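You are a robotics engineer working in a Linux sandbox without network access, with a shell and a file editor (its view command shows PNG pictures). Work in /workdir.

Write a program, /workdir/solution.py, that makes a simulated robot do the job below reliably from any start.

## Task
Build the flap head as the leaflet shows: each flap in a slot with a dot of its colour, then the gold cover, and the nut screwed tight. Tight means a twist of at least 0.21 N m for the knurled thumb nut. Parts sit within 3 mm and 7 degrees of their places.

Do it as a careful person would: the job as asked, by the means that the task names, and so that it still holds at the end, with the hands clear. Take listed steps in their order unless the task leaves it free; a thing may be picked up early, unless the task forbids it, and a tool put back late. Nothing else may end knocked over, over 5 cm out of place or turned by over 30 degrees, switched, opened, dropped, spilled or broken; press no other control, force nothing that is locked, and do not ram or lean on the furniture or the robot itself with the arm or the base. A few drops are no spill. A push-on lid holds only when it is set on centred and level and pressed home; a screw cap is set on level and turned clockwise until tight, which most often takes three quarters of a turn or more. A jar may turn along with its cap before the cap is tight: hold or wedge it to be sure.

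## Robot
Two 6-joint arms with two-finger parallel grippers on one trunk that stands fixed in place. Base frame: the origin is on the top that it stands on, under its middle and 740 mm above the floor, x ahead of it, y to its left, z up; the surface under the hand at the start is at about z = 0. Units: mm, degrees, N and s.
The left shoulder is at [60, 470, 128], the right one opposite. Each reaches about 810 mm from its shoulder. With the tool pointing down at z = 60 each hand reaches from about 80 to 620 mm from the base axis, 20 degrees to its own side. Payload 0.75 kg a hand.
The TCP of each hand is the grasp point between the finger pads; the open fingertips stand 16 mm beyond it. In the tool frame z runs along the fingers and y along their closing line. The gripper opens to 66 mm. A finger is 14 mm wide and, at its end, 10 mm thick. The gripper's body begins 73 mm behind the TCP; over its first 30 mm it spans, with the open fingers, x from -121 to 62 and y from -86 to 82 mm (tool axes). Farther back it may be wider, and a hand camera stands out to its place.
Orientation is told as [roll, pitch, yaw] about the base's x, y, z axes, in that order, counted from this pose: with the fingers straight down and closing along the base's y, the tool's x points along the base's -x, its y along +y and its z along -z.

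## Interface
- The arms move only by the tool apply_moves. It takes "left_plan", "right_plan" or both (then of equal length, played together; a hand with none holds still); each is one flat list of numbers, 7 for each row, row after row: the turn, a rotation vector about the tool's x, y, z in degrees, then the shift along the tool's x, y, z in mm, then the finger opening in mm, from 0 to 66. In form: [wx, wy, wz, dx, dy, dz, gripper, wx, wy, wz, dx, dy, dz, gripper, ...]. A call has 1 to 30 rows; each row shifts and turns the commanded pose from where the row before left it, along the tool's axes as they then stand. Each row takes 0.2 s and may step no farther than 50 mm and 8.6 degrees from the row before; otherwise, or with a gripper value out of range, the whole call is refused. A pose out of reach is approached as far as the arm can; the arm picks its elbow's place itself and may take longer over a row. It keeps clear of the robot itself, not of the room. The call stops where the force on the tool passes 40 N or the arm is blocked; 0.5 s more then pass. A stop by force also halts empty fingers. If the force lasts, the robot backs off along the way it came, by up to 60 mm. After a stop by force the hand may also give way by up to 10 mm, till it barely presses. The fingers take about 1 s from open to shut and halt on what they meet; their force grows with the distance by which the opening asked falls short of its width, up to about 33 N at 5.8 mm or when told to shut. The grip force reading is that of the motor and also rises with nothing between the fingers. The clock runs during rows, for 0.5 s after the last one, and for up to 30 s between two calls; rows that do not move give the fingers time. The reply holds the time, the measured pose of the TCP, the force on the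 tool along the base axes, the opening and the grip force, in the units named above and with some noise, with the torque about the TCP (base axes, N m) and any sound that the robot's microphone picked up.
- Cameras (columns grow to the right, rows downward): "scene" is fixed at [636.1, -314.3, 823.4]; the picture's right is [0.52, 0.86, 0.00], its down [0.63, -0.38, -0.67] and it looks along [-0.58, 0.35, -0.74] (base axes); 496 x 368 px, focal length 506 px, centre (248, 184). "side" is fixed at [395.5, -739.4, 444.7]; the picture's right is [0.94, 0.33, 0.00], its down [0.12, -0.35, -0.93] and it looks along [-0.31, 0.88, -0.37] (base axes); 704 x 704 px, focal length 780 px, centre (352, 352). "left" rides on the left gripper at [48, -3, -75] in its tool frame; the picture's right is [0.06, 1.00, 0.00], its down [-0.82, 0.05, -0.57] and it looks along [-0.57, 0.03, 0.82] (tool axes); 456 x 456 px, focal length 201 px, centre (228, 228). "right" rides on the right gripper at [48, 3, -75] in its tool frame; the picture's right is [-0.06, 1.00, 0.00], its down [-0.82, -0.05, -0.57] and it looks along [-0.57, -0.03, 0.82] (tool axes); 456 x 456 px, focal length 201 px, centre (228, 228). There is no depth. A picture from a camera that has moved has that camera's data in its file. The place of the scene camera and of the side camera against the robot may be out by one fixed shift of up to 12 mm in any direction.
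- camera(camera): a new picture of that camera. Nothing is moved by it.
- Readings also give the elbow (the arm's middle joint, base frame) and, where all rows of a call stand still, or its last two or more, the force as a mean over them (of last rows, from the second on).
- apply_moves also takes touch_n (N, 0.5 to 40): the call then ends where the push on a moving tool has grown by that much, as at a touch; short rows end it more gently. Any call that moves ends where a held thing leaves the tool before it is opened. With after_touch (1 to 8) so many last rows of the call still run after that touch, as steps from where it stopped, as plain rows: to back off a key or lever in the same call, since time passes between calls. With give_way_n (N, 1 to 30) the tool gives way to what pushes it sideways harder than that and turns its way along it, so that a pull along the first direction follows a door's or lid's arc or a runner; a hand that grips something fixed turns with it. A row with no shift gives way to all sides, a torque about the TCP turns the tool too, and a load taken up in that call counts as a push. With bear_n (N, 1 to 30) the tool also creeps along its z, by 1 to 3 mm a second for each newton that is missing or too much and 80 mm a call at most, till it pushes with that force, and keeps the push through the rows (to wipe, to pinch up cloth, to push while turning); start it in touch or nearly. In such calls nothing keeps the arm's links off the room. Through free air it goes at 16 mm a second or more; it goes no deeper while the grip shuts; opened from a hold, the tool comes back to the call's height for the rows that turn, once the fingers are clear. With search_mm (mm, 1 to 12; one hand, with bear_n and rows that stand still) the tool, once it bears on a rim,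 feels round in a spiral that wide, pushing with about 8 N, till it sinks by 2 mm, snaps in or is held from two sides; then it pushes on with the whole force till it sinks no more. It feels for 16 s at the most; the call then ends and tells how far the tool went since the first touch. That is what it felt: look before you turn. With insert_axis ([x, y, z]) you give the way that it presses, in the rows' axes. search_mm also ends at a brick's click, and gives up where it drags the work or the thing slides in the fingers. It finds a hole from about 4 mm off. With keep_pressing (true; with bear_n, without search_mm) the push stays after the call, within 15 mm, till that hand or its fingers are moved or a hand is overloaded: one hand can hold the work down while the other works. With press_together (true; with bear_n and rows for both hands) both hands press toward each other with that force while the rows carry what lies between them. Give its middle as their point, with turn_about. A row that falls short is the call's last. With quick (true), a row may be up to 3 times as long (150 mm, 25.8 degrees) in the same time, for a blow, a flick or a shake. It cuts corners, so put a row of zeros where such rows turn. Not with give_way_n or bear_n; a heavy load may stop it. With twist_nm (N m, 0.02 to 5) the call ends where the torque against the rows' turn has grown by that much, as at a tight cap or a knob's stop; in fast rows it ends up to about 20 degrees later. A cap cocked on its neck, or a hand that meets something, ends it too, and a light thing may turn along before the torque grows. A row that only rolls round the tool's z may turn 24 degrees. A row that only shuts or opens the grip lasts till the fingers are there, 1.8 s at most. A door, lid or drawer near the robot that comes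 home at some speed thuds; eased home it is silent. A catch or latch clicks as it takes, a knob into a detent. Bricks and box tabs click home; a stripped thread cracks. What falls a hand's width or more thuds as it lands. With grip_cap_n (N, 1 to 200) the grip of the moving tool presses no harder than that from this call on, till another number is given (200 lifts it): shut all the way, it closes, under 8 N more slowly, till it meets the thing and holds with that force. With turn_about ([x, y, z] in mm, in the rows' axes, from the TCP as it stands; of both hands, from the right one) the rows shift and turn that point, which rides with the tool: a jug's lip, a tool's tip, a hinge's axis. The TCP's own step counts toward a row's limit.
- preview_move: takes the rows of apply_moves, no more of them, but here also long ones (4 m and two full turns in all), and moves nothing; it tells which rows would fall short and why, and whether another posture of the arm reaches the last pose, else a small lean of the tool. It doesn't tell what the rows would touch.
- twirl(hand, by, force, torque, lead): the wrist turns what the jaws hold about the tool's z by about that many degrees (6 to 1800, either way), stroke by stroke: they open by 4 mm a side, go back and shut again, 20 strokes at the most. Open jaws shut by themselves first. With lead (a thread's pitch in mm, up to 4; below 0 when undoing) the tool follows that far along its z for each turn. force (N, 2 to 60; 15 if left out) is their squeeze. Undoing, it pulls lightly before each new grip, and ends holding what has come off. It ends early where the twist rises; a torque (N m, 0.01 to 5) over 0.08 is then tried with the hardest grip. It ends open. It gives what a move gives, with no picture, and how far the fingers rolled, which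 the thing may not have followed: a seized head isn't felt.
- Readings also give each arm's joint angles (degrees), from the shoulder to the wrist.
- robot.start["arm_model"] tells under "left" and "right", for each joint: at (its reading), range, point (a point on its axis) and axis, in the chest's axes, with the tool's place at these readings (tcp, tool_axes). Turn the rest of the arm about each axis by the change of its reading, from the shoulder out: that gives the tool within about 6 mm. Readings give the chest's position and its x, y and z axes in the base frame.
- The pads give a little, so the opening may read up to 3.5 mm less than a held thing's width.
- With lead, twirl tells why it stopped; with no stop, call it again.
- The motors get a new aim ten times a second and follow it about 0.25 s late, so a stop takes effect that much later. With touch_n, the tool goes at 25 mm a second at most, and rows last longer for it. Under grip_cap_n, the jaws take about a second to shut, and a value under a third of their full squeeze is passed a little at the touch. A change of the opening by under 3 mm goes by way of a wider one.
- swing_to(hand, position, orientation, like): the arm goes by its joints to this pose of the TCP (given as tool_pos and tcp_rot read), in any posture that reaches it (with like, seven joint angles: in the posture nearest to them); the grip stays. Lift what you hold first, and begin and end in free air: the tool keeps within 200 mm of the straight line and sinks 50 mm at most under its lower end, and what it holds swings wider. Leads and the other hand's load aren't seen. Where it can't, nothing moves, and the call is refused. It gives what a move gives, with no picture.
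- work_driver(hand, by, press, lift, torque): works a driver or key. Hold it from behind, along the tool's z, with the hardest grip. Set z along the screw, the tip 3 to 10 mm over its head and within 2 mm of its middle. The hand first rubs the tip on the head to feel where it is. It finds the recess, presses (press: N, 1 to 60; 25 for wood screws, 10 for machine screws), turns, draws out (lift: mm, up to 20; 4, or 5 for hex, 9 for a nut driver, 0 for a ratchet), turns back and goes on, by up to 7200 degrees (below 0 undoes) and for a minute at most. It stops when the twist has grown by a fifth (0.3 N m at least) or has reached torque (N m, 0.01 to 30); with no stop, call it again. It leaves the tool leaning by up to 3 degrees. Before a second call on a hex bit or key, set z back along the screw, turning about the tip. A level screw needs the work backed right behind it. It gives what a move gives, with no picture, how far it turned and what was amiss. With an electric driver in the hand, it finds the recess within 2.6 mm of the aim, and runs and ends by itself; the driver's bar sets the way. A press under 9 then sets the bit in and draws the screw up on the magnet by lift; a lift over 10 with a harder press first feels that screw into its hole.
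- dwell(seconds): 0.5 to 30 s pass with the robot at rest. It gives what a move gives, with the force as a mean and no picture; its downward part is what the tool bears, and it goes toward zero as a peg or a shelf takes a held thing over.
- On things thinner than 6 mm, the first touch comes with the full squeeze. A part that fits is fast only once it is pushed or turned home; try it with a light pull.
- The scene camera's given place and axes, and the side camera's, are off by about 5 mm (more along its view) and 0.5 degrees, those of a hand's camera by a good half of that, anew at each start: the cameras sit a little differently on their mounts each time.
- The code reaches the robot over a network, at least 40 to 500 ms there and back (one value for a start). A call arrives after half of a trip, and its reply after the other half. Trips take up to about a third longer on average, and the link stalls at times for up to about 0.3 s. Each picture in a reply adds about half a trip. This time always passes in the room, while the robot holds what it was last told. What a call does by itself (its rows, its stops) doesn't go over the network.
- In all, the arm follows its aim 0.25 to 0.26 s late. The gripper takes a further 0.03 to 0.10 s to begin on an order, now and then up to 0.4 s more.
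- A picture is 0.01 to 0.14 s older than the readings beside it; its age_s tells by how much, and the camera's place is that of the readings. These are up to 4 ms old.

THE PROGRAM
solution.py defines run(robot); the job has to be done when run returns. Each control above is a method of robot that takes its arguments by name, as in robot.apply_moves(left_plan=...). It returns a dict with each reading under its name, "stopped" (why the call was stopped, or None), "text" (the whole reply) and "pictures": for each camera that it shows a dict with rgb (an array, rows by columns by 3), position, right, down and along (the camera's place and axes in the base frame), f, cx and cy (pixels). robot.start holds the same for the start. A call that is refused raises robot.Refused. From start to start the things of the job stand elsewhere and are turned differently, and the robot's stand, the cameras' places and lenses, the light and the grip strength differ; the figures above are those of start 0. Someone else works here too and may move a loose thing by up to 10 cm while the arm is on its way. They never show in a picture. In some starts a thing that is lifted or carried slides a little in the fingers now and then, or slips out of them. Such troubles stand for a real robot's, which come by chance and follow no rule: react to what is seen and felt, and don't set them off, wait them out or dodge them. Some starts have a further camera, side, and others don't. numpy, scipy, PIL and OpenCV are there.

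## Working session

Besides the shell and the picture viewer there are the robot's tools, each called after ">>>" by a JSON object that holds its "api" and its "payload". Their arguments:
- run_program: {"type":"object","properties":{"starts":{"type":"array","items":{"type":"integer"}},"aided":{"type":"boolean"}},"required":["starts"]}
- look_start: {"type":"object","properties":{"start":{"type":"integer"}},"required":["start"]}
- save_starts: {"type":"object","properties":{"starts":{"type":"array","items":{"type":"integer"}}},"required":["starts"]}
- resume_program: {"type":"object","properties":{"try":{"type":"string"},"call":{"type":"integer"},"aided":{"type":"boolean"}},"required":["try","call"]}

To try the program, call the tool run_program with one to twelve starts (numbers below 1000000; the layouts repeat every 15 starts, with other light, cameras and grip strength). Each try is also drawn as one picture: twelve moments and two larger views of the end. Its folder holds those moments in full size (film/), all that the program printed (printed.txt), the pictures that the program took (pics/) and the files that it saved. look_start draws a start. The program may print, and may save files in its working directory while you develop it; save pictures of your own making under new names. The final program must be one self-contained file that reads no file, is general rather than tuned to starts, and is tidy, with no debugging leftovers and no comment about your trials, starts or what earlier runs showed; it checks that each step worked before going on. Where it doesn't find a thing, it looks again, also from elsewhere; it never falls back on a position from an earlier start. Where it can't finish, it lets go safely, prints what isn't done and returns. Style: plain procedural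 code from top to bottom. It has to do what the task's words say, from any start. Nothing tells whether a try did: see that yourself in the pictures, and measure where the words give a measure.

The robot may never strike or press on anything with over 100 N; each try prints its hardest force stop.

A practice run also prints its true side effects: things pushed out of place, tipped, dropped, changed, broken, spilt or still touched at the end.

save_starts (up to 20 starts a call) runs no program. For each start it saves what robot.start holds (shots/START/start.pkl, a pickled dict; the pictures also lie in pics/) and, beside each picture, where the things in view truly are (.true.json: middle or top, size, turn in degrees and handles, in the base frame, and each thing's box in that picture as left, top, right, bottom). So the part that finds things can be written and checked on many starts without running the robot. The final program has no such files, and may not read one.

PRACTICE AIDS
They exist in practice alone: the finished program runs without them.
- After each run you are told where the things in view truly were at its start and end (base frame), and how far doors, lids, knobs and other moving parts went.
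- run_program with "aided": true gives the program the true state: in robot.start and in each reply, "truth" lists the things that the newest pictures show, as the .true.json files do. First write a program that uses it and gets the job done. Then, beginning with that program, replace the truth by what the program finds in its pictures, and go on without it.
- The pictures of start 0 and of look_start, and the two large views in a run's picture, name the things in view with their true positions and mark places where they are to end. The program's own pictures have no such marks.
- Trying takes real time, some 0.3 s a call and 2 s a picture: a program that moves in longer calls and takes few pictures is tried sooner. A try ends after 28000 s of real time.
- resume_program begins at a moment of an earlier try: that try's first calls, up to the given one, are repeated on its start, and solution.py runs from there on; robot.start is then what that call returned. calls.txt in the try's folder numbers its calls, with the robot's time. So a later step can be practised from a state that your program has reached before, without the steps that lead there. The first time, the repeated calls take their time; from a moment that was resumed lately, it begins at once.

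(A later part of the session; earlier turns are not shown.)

```bash
cd /workdir && ls && wc -l src/*.py && cat src/10_geometry.py src/20_models.py src/30_vision.py
```

```text
pics
runs
shots
solution.py
src
start0
tmp
   82 src/10_geometry.py
  150 src/20_models.py
  130 src/30_vision.py
  254 src/40_finding.py
   87 src/50_arms.py
  223 src/60_motion.py
   83 src/70_survey.py
  183 src/75_handling.py
   60 src/80_flaps.py
  117 src/85_cover_nut.py
   28 src/90_run.py
 1397 total
import cv2
import numpy as np
from scipy.optimize import least_squares, linear_sum_assignment
from scipy.signal import fftconvolve
from scipy.spatial import ConvexHull
from scipy.spatial.transform import Rotation


# ---------------------------------------------------------------- geometry (mm, degrees)

def turn(vector):
    """The 4 x 4 pose of a turn by a rotation vector."""
    pose = np.eye(4)
    pose[:3, :3] = cv2.Rodrigues(np.radians(np.asarray(vector, float)))[0]
    return pose


def rx(angle):
    return turn([angle, 0, 0])


def ry(angle):
    return turn([0, angle, 0])


def rz(angle):
    return turn([0, 0, angle])


def shift(x, y, z):
    pose = np.eye(4)
    pose[:3, 3] = x, y, z
    return pose


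def inv(pose):
    return np.linalg.inv(pose)


def carry(pose, points):
    return np.asarray(points, float) @ pose[:3, :3].T + pose[:3, 3]


def turn_of(pose):
    return Rotation.from_matrix(pose[:3, :3]).as_rotvec(degrees=True)


def as_step(pose):
    """A pose as six numbers: rotation vector, then shift."""
    return np.r_[turn_of(pose), pose[:3, 3]]


def from_step(step):
    return shift(*step[3:]) @ turn(step[:3])


def placed(pose, position):
    """The same orientation at another position."""
    moved = pose.copy()
    moved[:3, 3] = position
    return moved


def heading(vector):
    return float(np.degrees(np.arctan2(vector[1], vector[0])))


def wrap(angle):
    return (angle + 180) % 360 - 180


def norm(vector):
    return float(np.linalg.norm(vector))


def ring(radius, count, z=0.0, first=0.0, last=360.0):
    angles = np.radians(first + (np.arange(count) + 0.5) * (last - first) / count)
    return np.stack([radius * np.cos(angles), radius * np.sin(angles), np.full(count, z)], 1)


DOWN = ry(180)


# ---------------------------------------------------------------- shapes of the parts
# An outline is an array of edge points: place (3), direction (3), a place just inside the
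# surface (3), the kind of that surface and a weight. A solid is the planes of a convex body.

RED, GREEN, BLUE, GOLD, DARK, BRIGHT, VIVID, ANY = range(8)
NAMES = {RED: "red", GREEN: "green", BLUE: "blue"}

HUB_TOP, HUB_RADIUS, STUD_TOP, STUD_RADIUS = 74.6, 30.3, 99.8, 5.0
DOT_RING, DOT_RADIUS, PLATE_HALF, PLATE_TOP = 15.37, 4.0, 65.2, 8.0
SLOT_FLOOR, SLOT_BACK, SLOT_WIDE, SLOT_NECK = 40.0, 21.1, 5.77, 2.94
ROOT_RADIUS = 21.95
FLAP_LENGTH, FLAP_HEIGHT, PAD_HALF, PAD_START = 42.3, 34.9, 5.9, 13.5
ROOT_WIDE, ROOT_NECK, NECK_START, COLLAR_START, COLLAR_END, COLLAR_HALF = 4.64, 2.04, 9.1, 11.2, 16.0, 3.9


def line_edge(start, end, inside, kind, count, weight=1.0, margin=0.15):
    start, end = np.array(start, float), np.array(end, float)
    points = start + np.linspace(margin, 1 - margin, count)[:, None] * (end - start)
    along = np.tile((end - start) / norm(end - start), (count, 1))
    return np.c_[points, along, points + inside, np.full(count, kind), np.full(count, weight)]


def round_edge(centre, radius, kind, count, weight=1.0, first=0.0, last=360.0, side=1.0):
    out = ring(1.0, count, 0.0, first, last)
    points = centre + radius * out
    return np.c_[points, np.cross([0, 0, 1], out), points - side * out,
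                 np.full(count, kind), np.full(count, weight)]


def moved_outline(pose, outline):
    return np.c_[carry(pose, outline[:, :3]), outline[:, 3:6] @ pose[:3, :3].T,
                 carry(pose, outline[:, 6:9]), outline[:, 9:]]


def prism(corners, low, high):
    return np.array([[x, y, z] for x, y, *_ in corners for z in (low, high)], float)


def block(x0, x1, half, low, high):
    return prism([(x0, -half), (x0, half), (x1, half), (x1, -half)], low, high)


def solid(corners):
    return np.unique(ConvexHull(corners).equations.round(6), axis=0)


def moved_solids(pose, solids):
    return [planes @ inv(pose) for planes in solids]


# A flap's frame: origin under the middle of the root's back, x towards the pad, z up.
ROOT_BODY = prism([(0, -ROOT_WIDE), (0, ROOT_WIDE), (NECK_START, ROOT_NECK), (NECK_START, -ROOT_NECK)],
                  0, FLAP_HEIGHT)
COLLAR_BODY = block(COLLAR_START, COLLAR_END, COLLAR_HALF, 0, FLAP_HEIGHT)
PAD_BODY = block(PAD_START, FLAP_LENGTH - 0.3, PAD_HALF - 0.3, 0.6, FLAP_HEIGHT - 0.6)
FLAP_SOLIDS = [solid(body) for body in (
    ROOT_BODY, block(NECK_START - 1, COLLAR_START + 1, ROOT_NECK, 0, FLAP_HEIGHT), COLLAR_BODY, PAD_BODY)]
PAD_MIDDLE = PAD_BODY.mean(0)


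def flap_outline(colour):
    top, pad, end = FLAP_HEIGHT, PAD_HALF - 0.3, FLAP_LENGTH - 0.3
    edges = []
    for z, pad_z, down in ((top, top - 0.6, -1), (0, 0.6, 1)):
        edges += [line_edge((0, -ROOT_WIDE, z), (0, ROOT_WIDE, z), (1, 0, down), DARK, 7, margin=0.2),
                  line_edge((COLLAR_END, -COLLAR_HALF, z), (COLLAR_END, COLLAR_HALF, z), (1, 0, 0), colour, 6,
                            margin=0.25),
                  line_edge((end, 2 - pad, pad_z), (end, pad - 2, pad_z), (-1, 0, down), colour, 4, 0.5)]
        for s in (1, -1):
            edges += [line_edge((0, s * ROOT_WIDE, z), (NECK_START, s * ROOT_NECK, z), (0, -s, down), DARK, 5),
                      line_edge((COLLAR_END + 2, s * pad, pad_z), (end - 2, s * pad, pad_z), (0, -s, down),
                                colour, 8, 0.5, 0.05)]
    for s in (1, -1):
        edges += [line_edge((0, s * ROOT_WIDE, 0), (0, s * ROOT_WIDE, top), (1, -s, 0), DARK, 10, margin=0.1),
                  line_edge((end, s * pad, 1), (end, s * pad, top - 1), (-1, -s, 0), colour, 6, 0.5)]
    return np.vstack(edges)


FLAPS = {colour: {"name": name + " flap", "kind": colour, "outline": flap_outline(colour), "solids": FLAP_SOLIDS,
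                  "middle": PAD_MIDDLE, "width": 2 * PAD_HALF} for colour, name in NAMES.items()}


def round_part(name, kind, radius, height, hole, collar):
    """A disc with a hole, over a narrower collar. Its frame: origin under its middle, z up."""
    top = round_edge((0, 0, height), 0.983 * radius, kind, 48)
    low = round_edge((0, 0, collar), 0.983 * radius, kind, 48, 0.7)
    top[:, 8] -= 1
    low[:, 8] += 1
    outline = np.vstack([top, low, round_edge((0, 0, height), hole, BRIGHT, 20, 0.7, side=-1)])
    body = prism(ring(0.98 * radius, 24), collar, height)
    return {"name": name, "kind": kind, "outline": outline, "solids": [solid(body)], "body": body, "hole": hole,
            "middle": np.array([0, 0, (collar + height) / 2]), "width": 2 * radius, "height": height}


COVER = round_part("cover", GOLD, 28.0, 9.3, 6.0, 0.0)
NUT = round_part("nut", DARK, 16.0, 16.0, 5.35, 6.0)

# The hub's frame: origin on the bench under the stud, x through slot 0, z up.
DOT_PLACES = np.array([carry(rz(40 * slot), [DOT_RING, 0, HUB_TOP]) for slot in range(9)])
HUB_SOLIDS = [solid(prism(ring(HUB_RADIUS, 18), SLOT_FLOOR, HUB_TOP)),
              solid(prism(ring(35.0, 18), SLOT_FLOOR - 4, SLOT_FLOOR)),
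              solid(prism(ring(STUD_RADIUS + 0.6, 12), HUB_TOP, STUD_TOP)),
              solid(block(-PLATE_HALF, PLATE_HALF, PLATE_HALF, 0, PLATE_TOP))]
COVER_SEAT = shift(0, 0, 76.0)
NUT_SEAT = COVER_SEAT @ shift(0, 0, COVER["height"])


def seat(slot):
    """The pose, in the hub's frame, of a flap that sits in this slot."""
    return rz(40 * slot) @ shift(ROOT_RADIUS, 0, HUB_TOP - FLAP_HEIGHT)


def dots_outline():
    return np.vstack([round_edge(place, DOT_RADIUS, VIVID, 14) for place in DOT_PLACES])


def teeth_outline(filled):
    edges = []
    for slot in range(9):
        part = [round_edge((0, 0, HUB_TOP), HUB_RADIUS, BRIGHT, 6, 0.6, 9, 31)]
        if slot not in filled:
            part += [line_edge((SLOT_BACK, s * SLOT_WIDE, HUB_TOP), (HUB_RADIUS - 0.15, s * SLOT_NECK, HUB_TOP),
                               (0, s, 0), BRIGHT, 4, 0.4, 0.25) for s in (1, -1)]
        edges.append(moved_outline(rz(40 * slot), np.vstack(part)))
    return np.vstack(edges)


def plate_outline():
    side = np.vstack([line_edge((PLATE_HALF, -PLATE_HALF, z), (PLATE_HALF, PLATE_HALF, z), (-1, 0, up), DARK, 30,
                                0.6, 0.04) for z, up in ((0, 1), (PLATE_TOP, -1))])
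    return np.vstack([moved_outline(rz(90 * k), side) for k in range(4)])


def finger_outline(gap):
    edges = []
    for s in (1, -1):
        y = gap / 2 + 0.52
        edges += [line_edge((6.84, s * y, 17.2), (-2.53, s * y, 17.2), (0, s, 0), DARK, 8, margin=0.25),
                  line_edge((-2.53, s * y, 17.2), (-15.49, s * (y + 2.97), -27.8), (0, s, 0), DARK, 20, margin=0.06),
                  line_edge((6.84, s * (y + 4.07), 17.2), (12.6, s * (y + 7.17), -2.8), (0, 0, -1), DARK, 16,
                            margin=0.1)]
    return np.vstack(edges)


def finger_bodies(gap):
    """The corners of a hull round each finger, in the tool's frame."""
    levels = ((18.2, -3.3, 7.8, 0.0, 6.0), (-20, -14, 18.5, 2.0, 18.0), (-55, -25, 29, 4.0, 30.0))
    return [np.array([(x, s * (gap / 2 + y), z) for z, back, front, inner, outer in levels
                      for x in (back, front) for y in (inner, outer)]) for s in (1, -1)]

# ---------------------------------------------------------------- pictures

def make_view(picture, gap=None):
    """A picture with its camera's pose and, for each kind of surface, a map that is high on it."""
    camera = np.eye(4)
    camera[:3] = np.stack([picture[key] for key in ("right", "down", "along", "position")], 1)
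    camera[:3, :3] = Rotation.from_matrix(camera[:3, :3]).as_matrix()
    rgb = np.asarray(picture["rgb"], np.float32)
    return {"rgb": rgb, "camera": camera, "f": picture["f"], "centre": np.array([picture["cx"], picture["cy"]]),
            "gap": gap, "hidden_by": []}


def project(view, points):
    """Pixels of points that are given in the camera's frame."""
    return points[..., :2] / np.maximum(points[..., 2:], 1.0) * view["f"] + view["centre"]


def pixels_of(view, points):
    return project(view, carry(inv(view["camera"]), points))


def sample(image, pixels, method=cv2.INTER_LINEAR):
    grid = (pixels - 0.5).astype(np.float32).reshape(-1, pixels.shape[-2], 2)
    values = cv2.remap(image, grid[..., 0], grid[..., 1], method, borderMode=cv2.BORDER_REPLICATE)
    return values.reshape(pixels.shape[:-1] + image.shape[2:])


def blocked(points, eye, solids):
    """Which points have one of the solids between them and the eye."""
    hit = np.zeros(len(points), bool)
    for planes in solids:
        height = points @ planes[:, :3].T + planes[:, 3] + 0.05
        slope = (eye - points) @ planes[:, :3].T
        cut = -height / np.where(np.abs(slope) < 1e-9, 1e-9, slope)
        hit |= np.where(slope < 0, cut, 0).max(1).clip(0) < np.where(slope >= 0, cut, 1).min(1)
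    return hit


def visible(view, pose, points, solids=()):
    """Which points of a thing at this pose lie in the picture with nothing in front of them."""
    local = inv(view["camera"]) @ pose
    pixels = project(view, carry(local, points))
    inside = (pixels > 3).all(1) & (pixels < np.array(view["rgb"].shape[1::-1]) - 3).all(1)
    inside &= carry(local, points)[:, 2] > 15
    screens = list(solids) + moved_solids(inv(pose), view["hidden_by"])
    inside[inside] = ~blocked(points[inside], inv(local)[:3, 3], screens)
    return inside


def strengths(rgb):
    """For each kind of surface, a measure that is linear in the colour and high on it."""
    r, g, b = np.moveaxis(rgb, -1, 0)
    grey = (r + g + b) / 3
    return np.stack([r - g, g - 0.65 * (r + b), b - r, r - b, -grey, grey, rgb.max(-1) - rgb.min(-1), 0 * grey])


def find_edges(view, pixels, normals, kinds, reach):
    """Along each normal, the offset of the likeliest edge and how clear it is (0 to 1)."""
    steps = np.arange(-reach - 1, reach + 1.01, 0.25)
    line = pixels[:, None] + steps[:, None] * normals[:, None]
    across = (normals[:, ::-1] * [1, -1])[:, None]
    profile = sum(sample(view["rgb"], line + side * across, cv2.INTER_CUBIC) for side in (-0.9, 0, 0.9)) / 3
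    each = np.arange(len(pixels))
    surface = strengths(profile)[kinds, each]
    change = np.linalg.norm(profile[:, 6:] - profile[:, :-6], axis=2)
    drop = np.where(kinds[:, None] == ANY, 0.5 * change, surface[:, :-6] - surface[:, 6:])
    steps = steps[3:-3]
    peak = (change[:, 1:-1] >= change[:, 2:]) & (change[:, 1:-1] >= change[:, :-2])
    score = np.sqrt(drop[:, 1:-1].clip(0)) * peak * np.exp(-(steps[1:-1] / reach) ** 2)
    best = score.argmax(1) + 1
    before, top, after = (change[each, best + k] for k in (-1, 0, 1))
    offset = steps[best] + 0.125 * (before - after) / np.minimum(before - 2 * top + after, -1e-6)
    return offset, (score.max(1) > 0) * np.clip((drop[each, best] - 3) / 20, 0, 1)


def fit_outline(view, pose, outline, solids, reaches, prior, spread, pivot=(0, 0, 0)):
    """Moves a thing till its outline lies on the picture's edges.

    The pose is also drawn to the prior, which is known to within spread (three turns and three
    shifts about the pivot, in the thing's axes). Returns the pose and the share of the visible
    outline that lies on an edge.
    """
    to_pivot = shift(*pivot)
    to_camera = inv(view["camera"])
    share = 0.0
    for reach in reaches:
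        edge = outline[visible(view, pose, outline[:, :3], solids)]
        if len(edge) < 10:
            return pose, 0.0
        pixels, ahead, inner = (project(view, carry(to_camera @ pose, points)) for points in (
            edge[:, :3], edge[:, :3] + 0.1 * edge[:, 3:6], edge[:, 6:9]))
        normals = (ahead - pixels)[:, ::-1] * [1, -1]
        normals /= np.linalg.norm(normals, axis=1, keepdims=True) + 1e-9
        normals *= np.where(((pixels - inner) * normals).sum(1) < 0, -1, 1)[:, None]
        crease = creases(edge, inv(to_camera @ pose)[:3, 3], solids)
        offset, clear = find_edges(view, pixels, normals, np.where(crease, ANY, edge[:, 9]).astype(int), reach)
        found = pixels + offset[:, None] * normals
        weight = clear * edge[:, 10] * np.where(crease, 0.3, 1)
        arms = edge[:, :3] - pivot
        for _ in range(4):
            local = to_camera @ pose
            points = carry(local, edge[:, :3])
            miss = ((project(view, points) - found) * normals).sum(1)
            pull = np.c_[normals, -(normals * points[:, :2]).sum(1) / points[:, 2]] * view["f"] / points[:, 2:]
            pull = pull @ local[:3, :3]
            slopes = np.c_[np.radians(np.cross(arms, pull)), pull]
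            trust = weight / (1 + (miss / (0.22 * reach)) ** 2) ** 2 / (0.3 + 0.1 * reach) ** 2
            hold = 1 / np.asarray(spread, float) ** 2
            drift = as_step(inv(prior @ to_pivot) @ pose @ to_pivot)
            step = np.linalg.solve(slopes.T @ (slopes * trust[:, None]) + np.diag(hold),
                                   -slopes.T @ (trust * miss) - hold * drift)
            pose = pose @ to_pivot @ from_step(step) @ inv(to_pivot)
        counted = edge[:, 10] * ~crease
        share = float((counted * (clear > 0.15) * (np.abs(miss) < 0.7)).sum() / max(counted.sum(), 8))
    return pose, share


def creases(edge, eye, solids):
    """Which edge points lie between two visible faces of one body."""
    inward = edge[:, 6:9] - edge[:, :3]
    bevelled = np.abs(inward).sum(1) > 1.9
    sight = eye - edge[:, :3]
    sight /= np.linalg.norm(sight, axis=1, keepdims=True)
    behind = edge[:, :3] - 0.6 * sight
    within = np.zeros(len(edge), bool)
    for planes in solids:
        within |= (behind @ planes[:, :3].T + planes[:, 3] < -0.03).all(1)
    return bevelled & within
```

```bash
cd /workdir && cat src/40_finding.py src/50_arms.py
```

```text
# ---------------------------------------------------------------- finding things in a picture

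def from_above(view, z, step):
    """The work area as if seen from above at this height, with the place of each cell."""
    x, y = np.meshgrid(np.arange(-120, 480, step), np.arange(-420, 420, step), indexing="ij")
    places = np.stack([x, y, np.full(x.shape, z)], -1)
    local = carry(inv(view["camera"]), places)
    pixels = project(view, local)
    seen = (local[..., 2] > 20) & (pixels > 1).all(-1) & (pixels < np.array(view["rgb"].shape[1::-1]) - 1).all(-1)
    return sample(view["rgb"], pixels.clip(-10, 2000)), places, seen


def hub_scene(flaps, covered=False):
    """The hub's outline and solids, with flaps in these slots and with or without the cover."""
    solids = HUB_SOLIDS + [planes for slot in flaps for planes in moved_solids(seat(slot), FLAP_SOLIDS)]
    top = moved_outline(COVER_SEAT, COVER["outline"]) if covered else dots_outline()
    return (np.vstack([top, teeth_outline(flaps), plate_outline()]),
            solids + moved_solids(COVER_SEAT, COVER["solids"]) * covered)


def find_hub(view):
    """Seeks the ring of dots whose colours go round three times, and fits the hub to it."""
    step = 1.5
    rgb, places, seen = from_above(view, HUB_TOP, step)
    hue = (rgb @ np.exp(2j * np.pi * np.arange(3) / 3)) / (rgb.mean(-1) + 40) * seen
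    cells = np.arange(-16, 17) * step
    spot = cells[:, None] + 1j * cells[None, :]
    band = np.exp(-((np.abs(spot) - DOT_RING) / 4) ** 2)
    answers = [fftconvolve(hue, band / band.sum() * np.exp(-3j * way * np.angle(-spot)), "same") for way in (1, -1)]
    score = np.maximum(*np.abs(answers)) - 0.6 * fftconvolve(np.abs(hue), np.abs(spot) < 7, "same") / 69
    best, best_share = None, 0.6
    for _ in range(4):
        cell = np.unravel_index(score.argmax(), score.shape)
        score[np.linalg.norm(places - places[cell], axis=2) < 30] = -np.inf
        way = 0 if abs(answers[0][cell]) > abs(answers[1][cell]) else 1
        angle = np.degrees(np.angle(answers[way][cell])) / (3 if way else -3)
        sight = places[cell] - view["camera"][:3, 3]
        for farther in (0.0, -0.07, 0.07):
            guess = shift(*(places[cell] + farther * sight - [0, 0, HUB_TOP])) @ rz(angle)
            pose, share = fit_outline(view, guess, np.vstack([dots_outline(), teeth_outline([])]), HUB_SOLIDS,
                                      [3, 3, 2, 2], guess, [3, 3, 5, 8, 8, 15], (0, 0, HUB_TOP))
            if share > best_share:
                best, best_share = pose, share
        if best is not None:
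            break
    if best is None:
        return None
    outline, solids = hub_scene([])
    fits = [fit_outline(view, best @ rz(40 * slot), outline, solids, [6, 4, 3, 2], best @ rz(40 * slot),
                        [3, 3, 2, 5, 5, 8], (0, 0, HUB_TOP)) for slot in range(9)]
    return max(fits, key=lambda fit: fit[1])[0]


def dot_colours(view, hub):
    """The colour of each slot's dot: three of each, as they fit the picture best."""
    spots = carry(hub, DOT_PLACES[:, None] + ring(2.0, 8))
    shown = visible(view, np.eye(4), spots.reshape(-1, 3), moved_solids(hub, HUB_SOLIDS[2:3])).reshape(9, 8, 1)
    rgb = sample(view["rgb"], pixels_of(view, spots))
    tint = ((rgb / rgb.mean(-1, keepdims=True).clip(1) - 1) * shown).mean(1)
    return (linear_sum_assignment(np.repeat(tint, 3, axis=1), maximize=True)[1] // 3).tolist(), tint.max(1)


def find_mount(view, tool, gap):
    """The hand camera's true pose on the tool, from where it sees the open fingers."""
    fits = [fit_outline(view, tool @ shift(*nudge), finger_outline(gap), [], [12, 8, 5, 3, 2], tool,
                        [0.3, 0.3, 0.3, 4, 3, 5], carry(inv(tool), view["camera"][:3, 3]))
            for nudge in ((0, 0, 0), (3, 0, -4), (-3, 0, 4), (0, 2, 0), (0, -2, 0), (2, 0, 2), (-2, 0, -2))]
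    return inv(max(fits, key=lambda fit: fit[1])[0]) @ view["camera"]


def bench_balance(view):
    """Gains that give the green bench, and so all else, the same colour in any light."""
    rgb, _, seen = from_above(view, 0, 6)
    r, g, b = np.moveaxis(rgb, -1, 0)
    bench = rgb[seen & (g > 1.12 * r) & (g > 1.03 * b) & (g > 60) & (g < 245)]
    if len(bench) < 100:
        return np.ones(3)
    return np.array([0.79, 1.0, 0.86]) / np.median(bench / bench[:, 1:2], axis=0)


def colour_masks(view):
    if "masks" not in view:
        rgb = cv2.GaussianBlur(view["rgb"], (0, 0), 0.7)
        r, g, b = np.moveaxis(np.log(rgb + 6), -1, 0)
        warm, cool, grey = r - g, b - g, rgb.mean(-1)
        light = np.percentile(grey[:180], 70)
        view["masks"] = {RED: (warm > 0.33) & (cool > -0.4),
                         GREEN: (warm + cool < -0.62) & (warm < -0.2) & (cool < -0.22),
                         BLUE: (cool - warm > 0.36) & (cool > 0.12) & (warm < -0.08),
                         GOLD: (warm > -0.06) & (warm < 0.6) & (cool < -0.3),
                         DARK: (grey < 0.62 * light) & (np.hypot(warm, cool) < 0.24)}
    return view["masks"]


def paint(image, pixels, value):
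    """Fills the hull of these pixels."""
    pixels = pixels - 0.4 * np.sign(pixels - pixels.mean(0))
    hull = cv2.convexHull(np.round((pixels.clip(-2000, 2000) - 0.5) * 8).astype(np.int32))
    cv2.fillConvexPoly(image, hull, value, shift=3)


def open_area(view, bodies=()):
    """The part of the picture that neither the fingers nor these bodies cover."""
    area = np.ones(view["rgb"].shape[:2], np.uint8)
    for body in list(view["fingers"]) + list(bodies):
        if carry(inv(view["camera"]), body)[:, 2].min() > 2:
            paint(area, pixels_of(view, body), 0)
    return area > 0


def on_level(view, pixel, z):
    """Where a pixel's line of sight meets this height, or None."""
    sight = view["camera"][:3, :3] @ np.r_[(pixel - view["centre"]) / view["f"], 1]
    if sight[2] > -0.2 or view["camera"][2, 3] < z:
        return None
    return view["camera"][:3, 3] + sight * (z - view["camera"][2, 3]) / sight[2]


def within_work(place):
    return -75 < place[0] < 375 and abs(place[1]) < 420


def blobs(view, mask, z, least, most):
    """The patches of a mask that lie in the work area and have an area (mm2) between least and most."""
    mask = cv2.morphologyEx(mask.astype(np.uint8), cv2.MORPH_OPEN, np.ones((3, 3), np.uint8))
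    count, labels, stats, middles = cv2.connectedComponentsWithStats(mask, connectivity=4)
    for label in range(1, count):
        place = on_level(view, middles[label] + 0.5, z)
        if place is None or not within_work(place):
            continue
        local = carry(inv(view["camera"]), place)
        if least < stats[label, 4] * local[2] ** 3 / norm(local) / view["f"] ** 2 < most and stats[label, 4] > 25:
            yield labels == label, place


# The ways a flap can rest, each with the height of its pad's middle.
STANCES = {"upright": (np.eye(4), FLAP_HEIGHT / 2), "lying": (rx(90), PAD_HALF),
           "on its pad": (ry(90), FLAP_LENGTH - PAD_MIDDLE[0]), "on its root": (ry(-90), PAD_MIDDLE[0])}


def flap_match(view, pose, patch, area):
    """How well a flap at this pose explains a patch of colour, and how far off (pixels) its middle is."""
    parts = [(PAD_BODY, 1), (COLLAR_BODY, 2), (ROOT_BODY, 2)]
    if carry(inv(pose), view["camera"][:3, 3])[0] > PAD_START:
        parts.reverse()
    parts = [(pixels_of(view, carry(pose, body)), value) for body, value in parts]
    corners = np.vstack([pixels for pixels, _ in parts])
    low = corners.min(0).clip(0, area.shape[1] - 1).astype(int)
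    high = np.maximum(corners.max(0).clip(0, area.shape[1] - 1).astype(int), low) + 1
    window = np.s_[low[1]:high[1], low[0]:high[0]]
    drawn = np.zeros(area[window].shape, np.uint8)
    for pixels, value in parts:
        paint(drawn, pixels - low, value)
    pad, root = (drawn == 1) & area[window], (drawn == 2) & area[window]
    if pad.sum() < 10:
        return 0.0, np.zeros(2)
    shared = (pad & patch["mask"][window]).sum()
    darkness = ((root & colour_masks(view)[DARK][window]).sum() + 2) / (root.sum() + 6)
    middle = np.argwhere(pad).mean(0)[::-1] + low
    return shared / (pad.sum() + patch["size"] - shared) * (0.5 + 0.5 * darkness), patch["middle"] - middle


def flap_guesses(view, patch, area, stance, yaws):
    """Poses at these yaws that lay a flap's pad over a patch, the best match first."""
    tilt, height = STANCES[stance]
    guesses = []
    for yaw in yaws:
        pixel = patch["middle"] + 0.5
        for _ in range(3):
            place = on_level(view, pixel, height + 5)
            if place is None:
                break
            pose = shift(*place) @ rz(yaw) @ tilt @ shift(*-PAD_MIDDLE)
            match, off = flap_match(view, pose, patch, area)
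            guesses.append((match, yaw, pose))
            pixel = pixel + off
            if norm(off) < 0.7 or match < 0.25:
                break
    return sorted(guesses, key=lambda guess: -guess[0])


def fit_patch(view, colour, patch, area, stance):
    """The flap in this stance that best explains a patch of its colour, or None."""
    coarse = flap_guesses(view, patch, area, stance, range(0, 360, 15))
    if not coarse or coarse[0][0] < 0.35:
        return None
    tilt = STANCES[stance][0][:3, :3]
    spread = np.r_[np.abs(tilt.T @ [1, 1, 10]), np.abs(tilt.T @ [6, 6, 5])]
    fits = []
    for change in (0, -5, 5, -10, 10):
        guess = flap_guesses(view, patch, area, stance, [coarse[0][1] + change])[0][2]
        pose, share = fit_outline(view, guess, FLAPS[colour]["outline"], FLAP_SOLIDS, [6, 4, 3, 2, 2], guess, spread,
                                  PAD_MIDDLE)
        whole = visible(view, pose, np.vstack([ROOT_BODY, PAD_BODY])).mean()
        score = flap_match(view, pose, patch, area)[0] * (0.4 + 0.6 * share) * min(whole + 0.2, 1)
        fits.append({"part": FLAPS[colour], "pose": pose, "stance": stance, "score": score})
    return max(fits, key=lambda fit: fit["score"])


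def find_flaps(view, colour, covered=(), near=None):
    """The flaps of a colour that are not behind the covered bodies, or those of them near a place."""
    area, found = open_area(view, covered), []
    for mask, place in blobs(view, colour_masks(view)[colour] & area, 20, 120, 2200):
        if near is not None and norm((place - near)[:2]) > 35:
            continue
        patch = {"mask": mask, "size": mask.sum(), "middle": np.argwhere(mask).mean(0)[::-1]}
        fits = []
        for stance in STANCES:
            fits += filter(None, [fit_patch(view, colour, patch, area, stance)])
            if fits and fits[0]["score"] > 0.62:
                break
        found += [fit for fit in sorted(fits, key=lambda fit: -fit["score"])[:1] if fit["score"] > 0.4]
    return found


def has_its_colour(view, part, pose):
    """Whether the face of a round part at this pose looks as it should."""
    points = np.vstack([ring(part["hole"] + share * (part["width"] / 2 - part["hole"]), 16, part["height"])
                        for share in (0.35, 0.7)])
    points = points[visible(view, pose, points)]
    if len(points) < 6:
        return False
    r, g, b = np.median(sample(view["rgb"], pixels_of(view, carry(pose, points))), axis=0) + 6
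    if part is COVER:
        return r > 0.93 * g and (b < 0.8 * g or min(r, g) > 215)
    return g < 1.1 * min(r, b) and max(r, b) < 1.4 * g and g < 0.9 * np.percentile(view["rgb"][:180, :, 1], 70)


def find_round(view, part, base=0.0):
    """Seeks the two circles of a round part's rim and hole, where it lies flat at about this height."""
    step = 1.5
    rgb, places, seen = from_above(view, base + part["height"], step)
    rgb = np.log(cv2.GaussianBlur(rgb, (0, 0), 0.8) + 20)
    slopes = np.gradient(rgb, axis=0) + 1j * np.gradient(rgb, axis=1)
    edges = (slopes ** 2).sum(-1) / ((np.abs(slopes) ** 2).sum(-1) + 0.003) * seen
    cells = np.arange(-22, 23) * step
    spot = cells[:, None] + 1j * cells[None, :]
    bands = [np.exp(-((np.abs(spot) - radius) / 1.5) ** 2) for radius in (part["width"] / 2, part["hole"])]
    score = np.minimum(*[fftconvolve(edges, band / band.sum() * np.exp(-2j * np.angle(spot)), "same").real
                         for band in bands])
    found = []
    for _ in range(5):
        cell = np.unravel_index(score.argmax(), score.shape)
        if score[cell] < 0.25:
            break
        score[np.linalg.norm(places - places[cell], axis=2) < 15] = 0
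        guess = shift(*places[cell][:2], base)
        pose, share = fit_outline(view, guess, part["outline"], part["solids"], [4, 3, 2, 2], guess,
                                  [1, 1, 1, 5, 5, 5], part["middle"])
        if share > 0.55 and within_work(pose[:3, 3]) and has_its_colour(view, part, pose):
            found.append({"part": part, "pose": pose, "stance": "upright", "score": share})
    return sorted(found, key=lambda fit: -fit["score"])[:1]


# ---------------------------------------------------------------- the arms' build and the room they need

SHOULDERS = {"left": (60, 470, 128), "right": (60, -470, 128)}
UPPER_ARM, FOREARM, HAND = (59.55, 0, 300), 300.0, 199.8
LOWEST, HIGHEST = np.array([-170, -100, 30, -160, 20, -174]), np.array([170, 66, 170, 160, 123, 174])
WIDE_OPEN = 66.0

# Balls (x, y, z, radius) that enclose the gripper, in the tool's frame.
GRIPPER = np.array([(0, y, -84, 20) for y in range(-64, 65, 16)]
                   + [(x, y, -84, 17) for x in (-17, 17) for y in (-30, 0, 30)]
                   + [(x, y, z, 16) for x, z in ((-100, -103), (-106, -110), (-90, -115), (-78, -124)) for y in (-9, 9)]
                   + [(-50, 0, -122, 16), (54, 0, -80, 13), (0, 0, -112, 32), (0, 0, -160, 38), (0, 0, -200, 38)],
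                   float)
MAST_FOOT, MAST_WAY, MAST_RADIUS = np.array([-5.0, 0, 105]), carry(ry(-19), [0, 0, 1]), 17.0


def forward(name, joints):
    q1, q2, q3, q4, q5, q6 = joints
    return (shift(*SHOULDERS[name]) @ rz(q1) @ ry(q2) @ shift(*UPPER_ARM) @ ry(q3) @ shift(0, 0, FOREARM)
            @ rz(q4) @ ry(q5) @ rz(q6) @ shift(0, 0, HAND))


def backward(name, pose):
    """The joint angles, elbow up, for a pose of the tool; a pose too far off gives a stretched arm."""
    wrist = carry(pose, [0, 0, -HAND]) - SHOULDERS[name]
    upper, crank = norm(UPPER_ARM), np.arctan2(UPPER_ARM[0], UPPER_ARM[2])
    bend = np.arccos(np.clip((wrist @ wrist - upper ** 2 - FOREARM ** 2) / (2 * upper * FOREARM), -1, 1))
    rise = (np.arctan2(norm(wrist[:2]), wrist[2])
            - np.arctan2(FOREARM * np.sin(bend), upper + FOREARM * np.cos(bend)))
    q1, q2, q3 = heading(wrist), np.degrees(rise - crank), np.degrees(bend + crank)
    hand = inv(rz(q1) @ ry(q2 + q3)) @ pose
    return np.array([q1, q2, q3, heading(hand[:, 2]), np.degrees(np.arccos(np.clip(hand[2, 2], -1, 1))),
                     heading([-hand[2, 0], hand[2, 1]])])


def jacobian(name, joints):
    """The tool's step, in its own axes, for a degree of each joint."""
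    back = inv(forward(name, joints))
    return np.stack([as_step(back @ forward(name, joints + 0.01 * unit)) for unit in np.eye(6)], 1) / 0.01


def joints_for(arm, pose):
    """The readings at which the tool truly has this pose."""
    return backward(arm["name"], pose) - arm["offsets"]


def pose_at(arm, joints):
    return forward(arm["name"], joints + arm["offsets"])


def spare_angle(joints):
    return float(min((joints - LOWEST).min(), (HIGHEST - joints).min()))


def to_post(points, centre, radius, top):
    """Distances to an upright cylinder that stands on the bench."""
    out, up = np.linalg.norm(points[:, :2] - centre[:2], axis=1) - radius, points[:, 2] - top
    return np.hypot(out.clip(0), up.clip(0)) + np.maximum(out, up).clip(None, 0)


def to_mast(points):
    along = ((points - MAST_FOOT) @ MAST_WAY).clip(0)
    pole = np.linalg.norm(points - MAST_FOOT - along[:, None] * MAST_WAY, axis=1) - MAST_RADIUS
    return np.minimum.reduce([pole, to_post(points, np.zeros(2), 51, 42), to_post(points, np.zeros(2), 38, 100)])


def to_backdrop(points):
    """Distances to the slanted room behind and before the work, where the leaflet may stand."""
    return 0.9 * (np.minimum(points[:, 0] + 55, 355 - points[:, 0]) + 0.5 * points[:, 2])


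def finger_balls(gap):
    return np.array([(1, s * (gap / 2 + out), z, radius) for s in (1, -1)
                     for out, z, radius in ((4, 10, 8), (6, -4, 12), (8, -22, 18), (12, -50, 27))])


def clearance(arm, pose, gap):
    """How far the hand is from the mast, and its body from the hub and from all else on the bench."""
    body, fingers = carry(pose, GRIPPER[:, :3]), finger_balls(gap)
    gaps = [to_mast(body) - GRIPPER[:, 3], to_mast(carry(pose, fingers[:, :3])) - fingers[:, 3],
            body[:, 2] - GRIPPER[:, 3] - arm["floor"], to_backdrop(body) - GRIPPER[:, 3] + 8]
    if arm["hub"] is not None:
        gaps += [to_post(body, arm["hub"][:3, 3], radius, top) - GRIPPER[:, 3]
                 for radius, top in ((ROOT_RADIUS + FLAP_LENGTH, HUB_TOP), (STUD_RADIUS, STUD_TOP))]
    return float(min(gap.min() for gap in gaps))
```

```bash
cd /workdir && cat src/60_motion.py src/70_survey.py
```

```text
# ---------------------------------------------------------------- moving and looking

def read_pose(name, reply):
    roll, pitch, yaw = reply[name + "_tcp_rot"]
    return shift(*reply[name + "_tool_pos"]) @ rz(yaw) @ ry(pitch) @ rx(roll) @ DOWN


def note(arm, reply):
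    """Takes the arm's state from a reply; the tool's reading refines the coarser joint readings."""
    name = arm["name"]
    joints = np.array(reply[name + "_joint angles"])[[0, 1, 3, 4, 5, 6]]
    if name == "left":
        joints[[0, 3, 5]] *= -1
    noise = np.repeat([0.06, 0.08], 3)
    slopes = jacobian(name, joints) / noise[:, None]
    miss = as_step(inv(forward(name, joints)) @ read_pose(name, reply)) / noise
    arm["joints"] = joints + np.linalg.solve(slopes.T @ slopes + np.eye(6) / 0.05 ** 2, slopes.T @ miss)
    arm["pose"] = pose_at(arm, arm["joints"])
    arm["gap"], arm["reply"] = reply[name + "_finger_gap"], reply


def make_arm(robot, name):
    """An arm's state. Its lead is how far the aim must run ahead of a joint that turns down or up."""
    arm = {"robot": robot, "name": name, "side": 1 if name == "left" else -1, "offsets": np.zeros(6),
           "grip": WIDE_OPEN, "hub": None, "floor": 45.0, "balance": np.ones(3), "parked": True,
           "lead": np.array([[-0.25, -1.2, -0.4, -0.1, -0.3, -0.3], [0.25, -0.1, 0.6, 0.1, 0.1, 0.3]])}
    note(arm, robot.start)
    arm["aim"], arm["aim_known"] = arm["joints"].copy(), False
    view = make_view(robot.start["pictures"][name])
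    arm["given_mount"] = inv(arm["pose"]) @ view["camera"]
    arm["mount"] = find_mount(view, arm["pose"], arm["gap"])
    return arm


def look(arm):
    """A picture from the hand, with the camera where it truly is."""
    name = arm["name"]
    view = make_view(arm["robot"].camera(camera=name)["pictures"][name])
    arm["joints"] = backward(name, view["camera"] @ inv(arm["given_mount"]))
    arm["pose"] = pose_at(arm, arm["joints"])
    view["camera"] = arm["pose"] @ arm["mount"]
    view["rgb"] *= arm["balance"].astype(np.float32)
    view["fingers"] = [carry(arm["pose"], body) for body in finger_bodies(arm["gap"])]
    view["hidden_by"] = [solid(body) for body in view["fingers"]]
    return view


def play(arm, path, rest=0, step=40.0, **options):
    """Takes the aim through these joint angles; tells whether it got to their end."""
    name, rows, start = arm["name"], [], arm["aim"]
    for end in path:
        count = 1
        while True:
            poses = [forward(name, start + (end - start) * k / count) for k in range(count + 1)]
            steps = np.array([as_step(inv(a) @ b) for a, b in zip(poses, poses[1:])])
            excess = max(np.linalg.norm(steps[:, :3], axis=1).max() / 8.4,
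                         np.linalg.norm(steps[:, 3:], axis=1).max() / step)
            if excess <= 1:
                break
            count = max(count + 1, int(count * excess))
        rows += list(steps)
        start = end
    rows += [np.zeros(6)] * rest
    for first in range(0, len(rows), 30):
        plan = [float(value) for row in rows[first:first + 30] for value in (*row, arm["grip"])]
        note(arm, arm["robot"].apply_moves(**{name + "_plan": plan}, **options))
        if arm["reply"]["stopped"]:
            fix_aim(arm)
            return False
    arm["aim"] = start
    return True


def fix_aim(arm):
    """After a stop or a guided move the aim is not known; this sets it where it leaves the tool at rest."""
    name, arm["aim"] = arm["name"], arm["joints"] + arm["lead"].mean(0)
    pose = forward(name, arm["aim"])
    angles = Rotation.from_matrix((pose @ inv(DOWN))[:3, :3]).as_euler("xyz", degrees=True)
    log("   fix aim after:", arm["reply"]["stopped"])
    try:
        note(arm, arm["robot"].swing_to(hand=name, position=pose[:3, 3].tolist(), orientation=angles.tolist(),
                                        like=arm["reply"][name + "_joint angles"]))
        arm["aim_known"] = True
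    except arm["robot"].Refused as refusal:
        log("   refused", refusal)
        arm["aim_known"] = False


def aim_for(arm, joints, start):
    """The aim that brings the joints from start to these angles against their friction."""
    way = np.clip((joints - start) / 0.05, -1, 1)
    return joints + arm["lead"].mean(0) + way * (arm["lead"][1] - arm["lead"][0]) / 2


def learn_lead(arm, joints, start):
    """After a free move, corrects the lead by what the joints still lack."""
    lack = np.clip(joints - arm["joints"], -1, 1)
    for j in np.flatnonzero(np.abs(joints - start) > 0.05):
        way = int(joints[j] > start[j])
        arm["lead"][way, j] += 0.8 * lack[j]
        if abs(joints[j] - start[j]) > 3:
            arm["lead"][1 - way, j] += 0.5 * lack[j]
        band = np.clip(arm["lead"][1, j] - arm["lead"][0, j], 0.1, 2.6)
        arm["lead"][1 - way, j] = arm["lead"][way, j] + (-band if way else band)


def glide(arm, goal, free=True, step=25.0, rest=1, **options):
    """Moves the tool along a straight line, with the joints' friction taken up beforehand."""
    start, here = arm["joints"], arm["pose"]
    change = as_step(inv(here) @ goal)
    count = int(max(norm(change[:3]) / 7, norm(change[3:]) / step)) + 1
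    line = [start] + [joints_for(arm, here @ from_step(change * k / count)) for k in range(1, count + 1)]
    line = np.clip(line, LOWEST - [0, 0, 12, 0, 0, 0], HIGHEST + 1)
    lead = aim_for(arm, line[-1], start) - line[-1]
    done = play(arm, [joints + lead for joints in line], rest, step + 5, **options)
    if done and free:
        learn_lead(arm, line[-1], start)
    return done


def settle(arm, goal, within=1.5, tries=4):
    """Glides to a pose in free air, and again till the tool is near enough."""
    for _ in range(tries):
        if not glide(arm, goal):
            return False
        if norm(arm["pose"][:3, 3] - goal[:3, 3]) < within:
            break
    return True


def land(arm, goal, drop):
    """Comes down on a pose from above in one even move, the same each time, so that its miss repeats."""
    top, middle, end = (joints_for(arm, shift(0, 0, up) @ goal) for up in (drop + 9, drop, 0))
    way = np.where(end >= middle, 1, -1)
    way[0] = 1
    top = top - way * [0.6, 0, 0, 0.6, 0, 0.6]
    clear = joints_for(arm, shift(0, 0, max(goal[2, 3] + drop - arm["pose"][2, 3], 2)) @ arm["pose"])
    lead = aim_for(arm, end, top) - end
    return play(arm, [aim_for(arm, clear, arm["joints"]), aim_for(arm, top, clear)]
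                + [middle + (end - middle) * k / 4 + lead for k in range(5)], rest=1)


def nudge(arm, goal):
    """Goes on a little way, as the joints were going."""
    return play(arm, [arm["aim"] + joints_for(arm, goal) - joints_for(arm, arm["pose"])], rest=1)


def feel_for_hole(arm):
    """Lets the robot bear down and feel round in a spiral till what it holds sinks."""
    down = arm["pose"][:3, :3].T @ [0, 0, -1]
    note(arm, arm["robot"].apply_moves(**{arm["name"] + "_plan": [0, 0, 0, 0, 0, 0, arm["grip"]] * 3},
                                       bear_n=10, search_mm=4, insert_axis=down.tolist()))
    fix_aim(arm)


def upward_force(arm):
    return arm["reply"][arm["name"] + "_ft_force"][2]


def rise(arm, height):
    """Goes straight up to this height."""
    if arm["pose"][2, 3] < height - 2:
        glide(arm, placed(arm["pose"], [*arm["pose"][:2, 3], height]), arm["aim_known"])


def room(arm, joints):
    """The clearance of the hand and of anything that it may carry."""
    pose = pose_at(arm, joints)
    tip = pose[None, :3, 3]
    gaps = [clearance(arm, pose, max(arm["grip"], arm["gap"])), to_mast(tip)[0] - 30, tip[0, 2] - 35 - arm["floor"]]
    if arm["hub"] is not None:
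        gaps += [to_post(tip, arm["hub"][:3, 3], radius, top)[0] - 35
                 for radius, top in ((ROOT_RADIUS + FLAP_LENGTH, HUB_TOP), (STUD_RADIUS, STUD_TOP))]
    return min(gaps)


def route(arm, goal):
    """Joint angles that lead to the goal, by a detour where the mast or the hub is in the way."""
    start, end = arm["joints"], joints_for(arm, goal)
    need = min(25.0, room(arm, start) - 2, room(arm, end) - 2)
    best, best_room = None, -np.inf
    for out, up in ((0, 0), (0, 30), (40, 20), (80, 20), (120, 30), (170, 40)):
        path = [start]
        for joints in (start, end):
            pose = pose_at(arm, joints)
            aside = min(out, max(270 - pose[0, 3], 0))
            for back in (0, 20, 40, 60, 80, 100):
                passing = joints_for(arm, shift(aside, arm["side"] * back, up) @ pose)
                if passing[2] >= min(joints[2], 40) - 1e-6:
                    break
            passing[5] = joints[5] + wrap(passing[5] - joints[5])
            path.append(np.clip(passing, np.minimum(LOWEST, joints), np.maximum(HIGHEST, joints)))
        path.append(end)
        least = min(room(arm, a + (b - a) * part) for a, b in zip(path, path[1:])
                    for part in np.linspace(0, 1, 2 + int((np.abs(b - a) * [3, 3, 3, 1, 1, 1]).max() / 6)))
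        if least > best_room:
            best, best_room = path, least
        if least >= need:
            break
    return [b for a, b in zip(best, best[1:]) if norm(b - a) > 0.01] or [end]


def travel(arm, goal):
    """Goes to a pose above the things on the bench."""
    if not arm["aim_known"]:
        fix_aim(arm)
    path = [arm["joints"]] + route(arm, goal)
    done = play(arm, [aim_for(arm, b, a) for a, b in zip(path, path[1:])], rest=1)
    if done:
        learn_lead(arm, path[-1], path[-2])
    return done


def set_grip(arm, opening, rows=1, **options):
    arm["grip"] = float(np.clip(opening, 0, WIDE_OPEN))
    return play(arm, [], rest=rows, **options)


def tool_at(place, yaw, lean=0.0):
    """A pose of the tool whose camera looks down and towards yaw; lean tilts the hand back from there."""
    return shift(*place) @ rz(yaw) @ ry(-lean) @ DOWN


# ---------------------------------------------------------------- getting to know the hub and the arms

def fit_hub(job, view, guess, reaches=(8, 5, 3, 2, 2)):
    """The hub's pose in a picture, starting from a guess, and the share of its outline that was found."""
    outline, solids = hub_scene(job["filled"], job["covered"])
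    return fit_outline(view, guess, outline, solids, reaches, guess, [1.5, 1.5, 1.5, 4, 4, 4], (0, 0, HUB_TOP))


def calibrate(arm, sightings):
    """Finds the offsets of the joint readings under which all sightings show one upright hub on the bench."""
    def misses(values):
        hub = shift(values[6], values[7], HUB_TOP) @ rz(values[8])
        steps = [as_step(inv(hub) @ forward(arm["name"], joints + values[:6]) @ seen @ shift(0, 0, HUB_TOP))
                 / [0.3, 0.3, 0.2, 0.7, 0.7, 1.0] for joints, seen in sightings]
        return np.r_[np.concatenate(steps), values[:6] / [0.5, 1, 1, 3, 2, 2]]

    first = pose_at(arm, sightings[0][0]) @ sightings[0][1]
    values = least_squares(misses, np.r_[arm["offsets"], first[:2, 3], heading(first[:, 0])], loss="soft_l1").x
    arm["offsets"], arm["hub"] = values[:6], shift(values[6], values[7], 0) @ rz(values[8])
    arm["pose"] = pose_at(arm, arm["joints"])


def survey_poses(arm):
    """Poses from which a hand sees its side of the bench."""
    side = arm["side"]
    return [tool_at((x, side * y, 215), side * yaw)
            for x, y, yaw in ((170, 160, -90), (170, 270, -90), (250, 110, -130), (110, 230, -60), (240, 260, -120))]


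def find_bearings(job, arm):
    """Finds the hub with one hand, reads its dots and calibrates the arm on it."""
    take_turn(job, arm)
    for pose in survey_poses(arm):
        travel(arm, pose)
        view = look(arm)
        hub = find_hub(view)
        if hub is not None:
            break
    else:
        return False
    arm["balance"] = bench_balance(view)
    calibrate(arm, [(arm["joints"], inv(arm["pose"]) @ hub)])
    centre, sightings, readings = arm["hub"][:3, 3], [], []
    away = heading(centre - SHOULDERS[arm["name"]])
    for swing in (0, 50, -40, 25, -20, 70):
        yaw = away + arm["side"] * swing
        pose = tool_at(centre + carry(rz(away), [-35, 0, 170]), yaw)
        if room(arm, joints_for(arm, pose)) < 15 or len(sightings) == 3 or not travel(arm, pose):
            continue
        view = look(arm)
        hub = find_hub(view)
        if hub is None:
            continue
        if job["turn"] is None:
            job["turn"] = heading(hub[:, 0])
        hub, share = fit_hub(job, view, hub @ rz(40 * round(wrap(job["turn"] - heading(hub[:, 0])) / 40)))
        if share > 0.6:
            sightings.append((arm["joints"], inv(arm["pose"]) @ hub))
            readings.append(dot_colours(view, hub))
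    if not sightings:
        return False
    calibrate(arm, sightings)
    job["readings"] += readings
    job["colours"] = max(job["readings"], key=lambda reading: np.sort(reading[1])[:3].sum())[0]
    return True


def park(arm):
    """Takes a hand up and out of the other's way."""
    if not arm["parked"]:
        rise(arm, 150)
        travel(arm, tool_at((290, arm["side"] * 400, 240), -arm["side"] * 60))
        arm["parked"] = True


def take_turn(job, arm):
    """Gives the room over the bench to one arm."""
    for other in job["arms"]:
        if other is not arm:
            park(other)
    arm["parked"] = False
```

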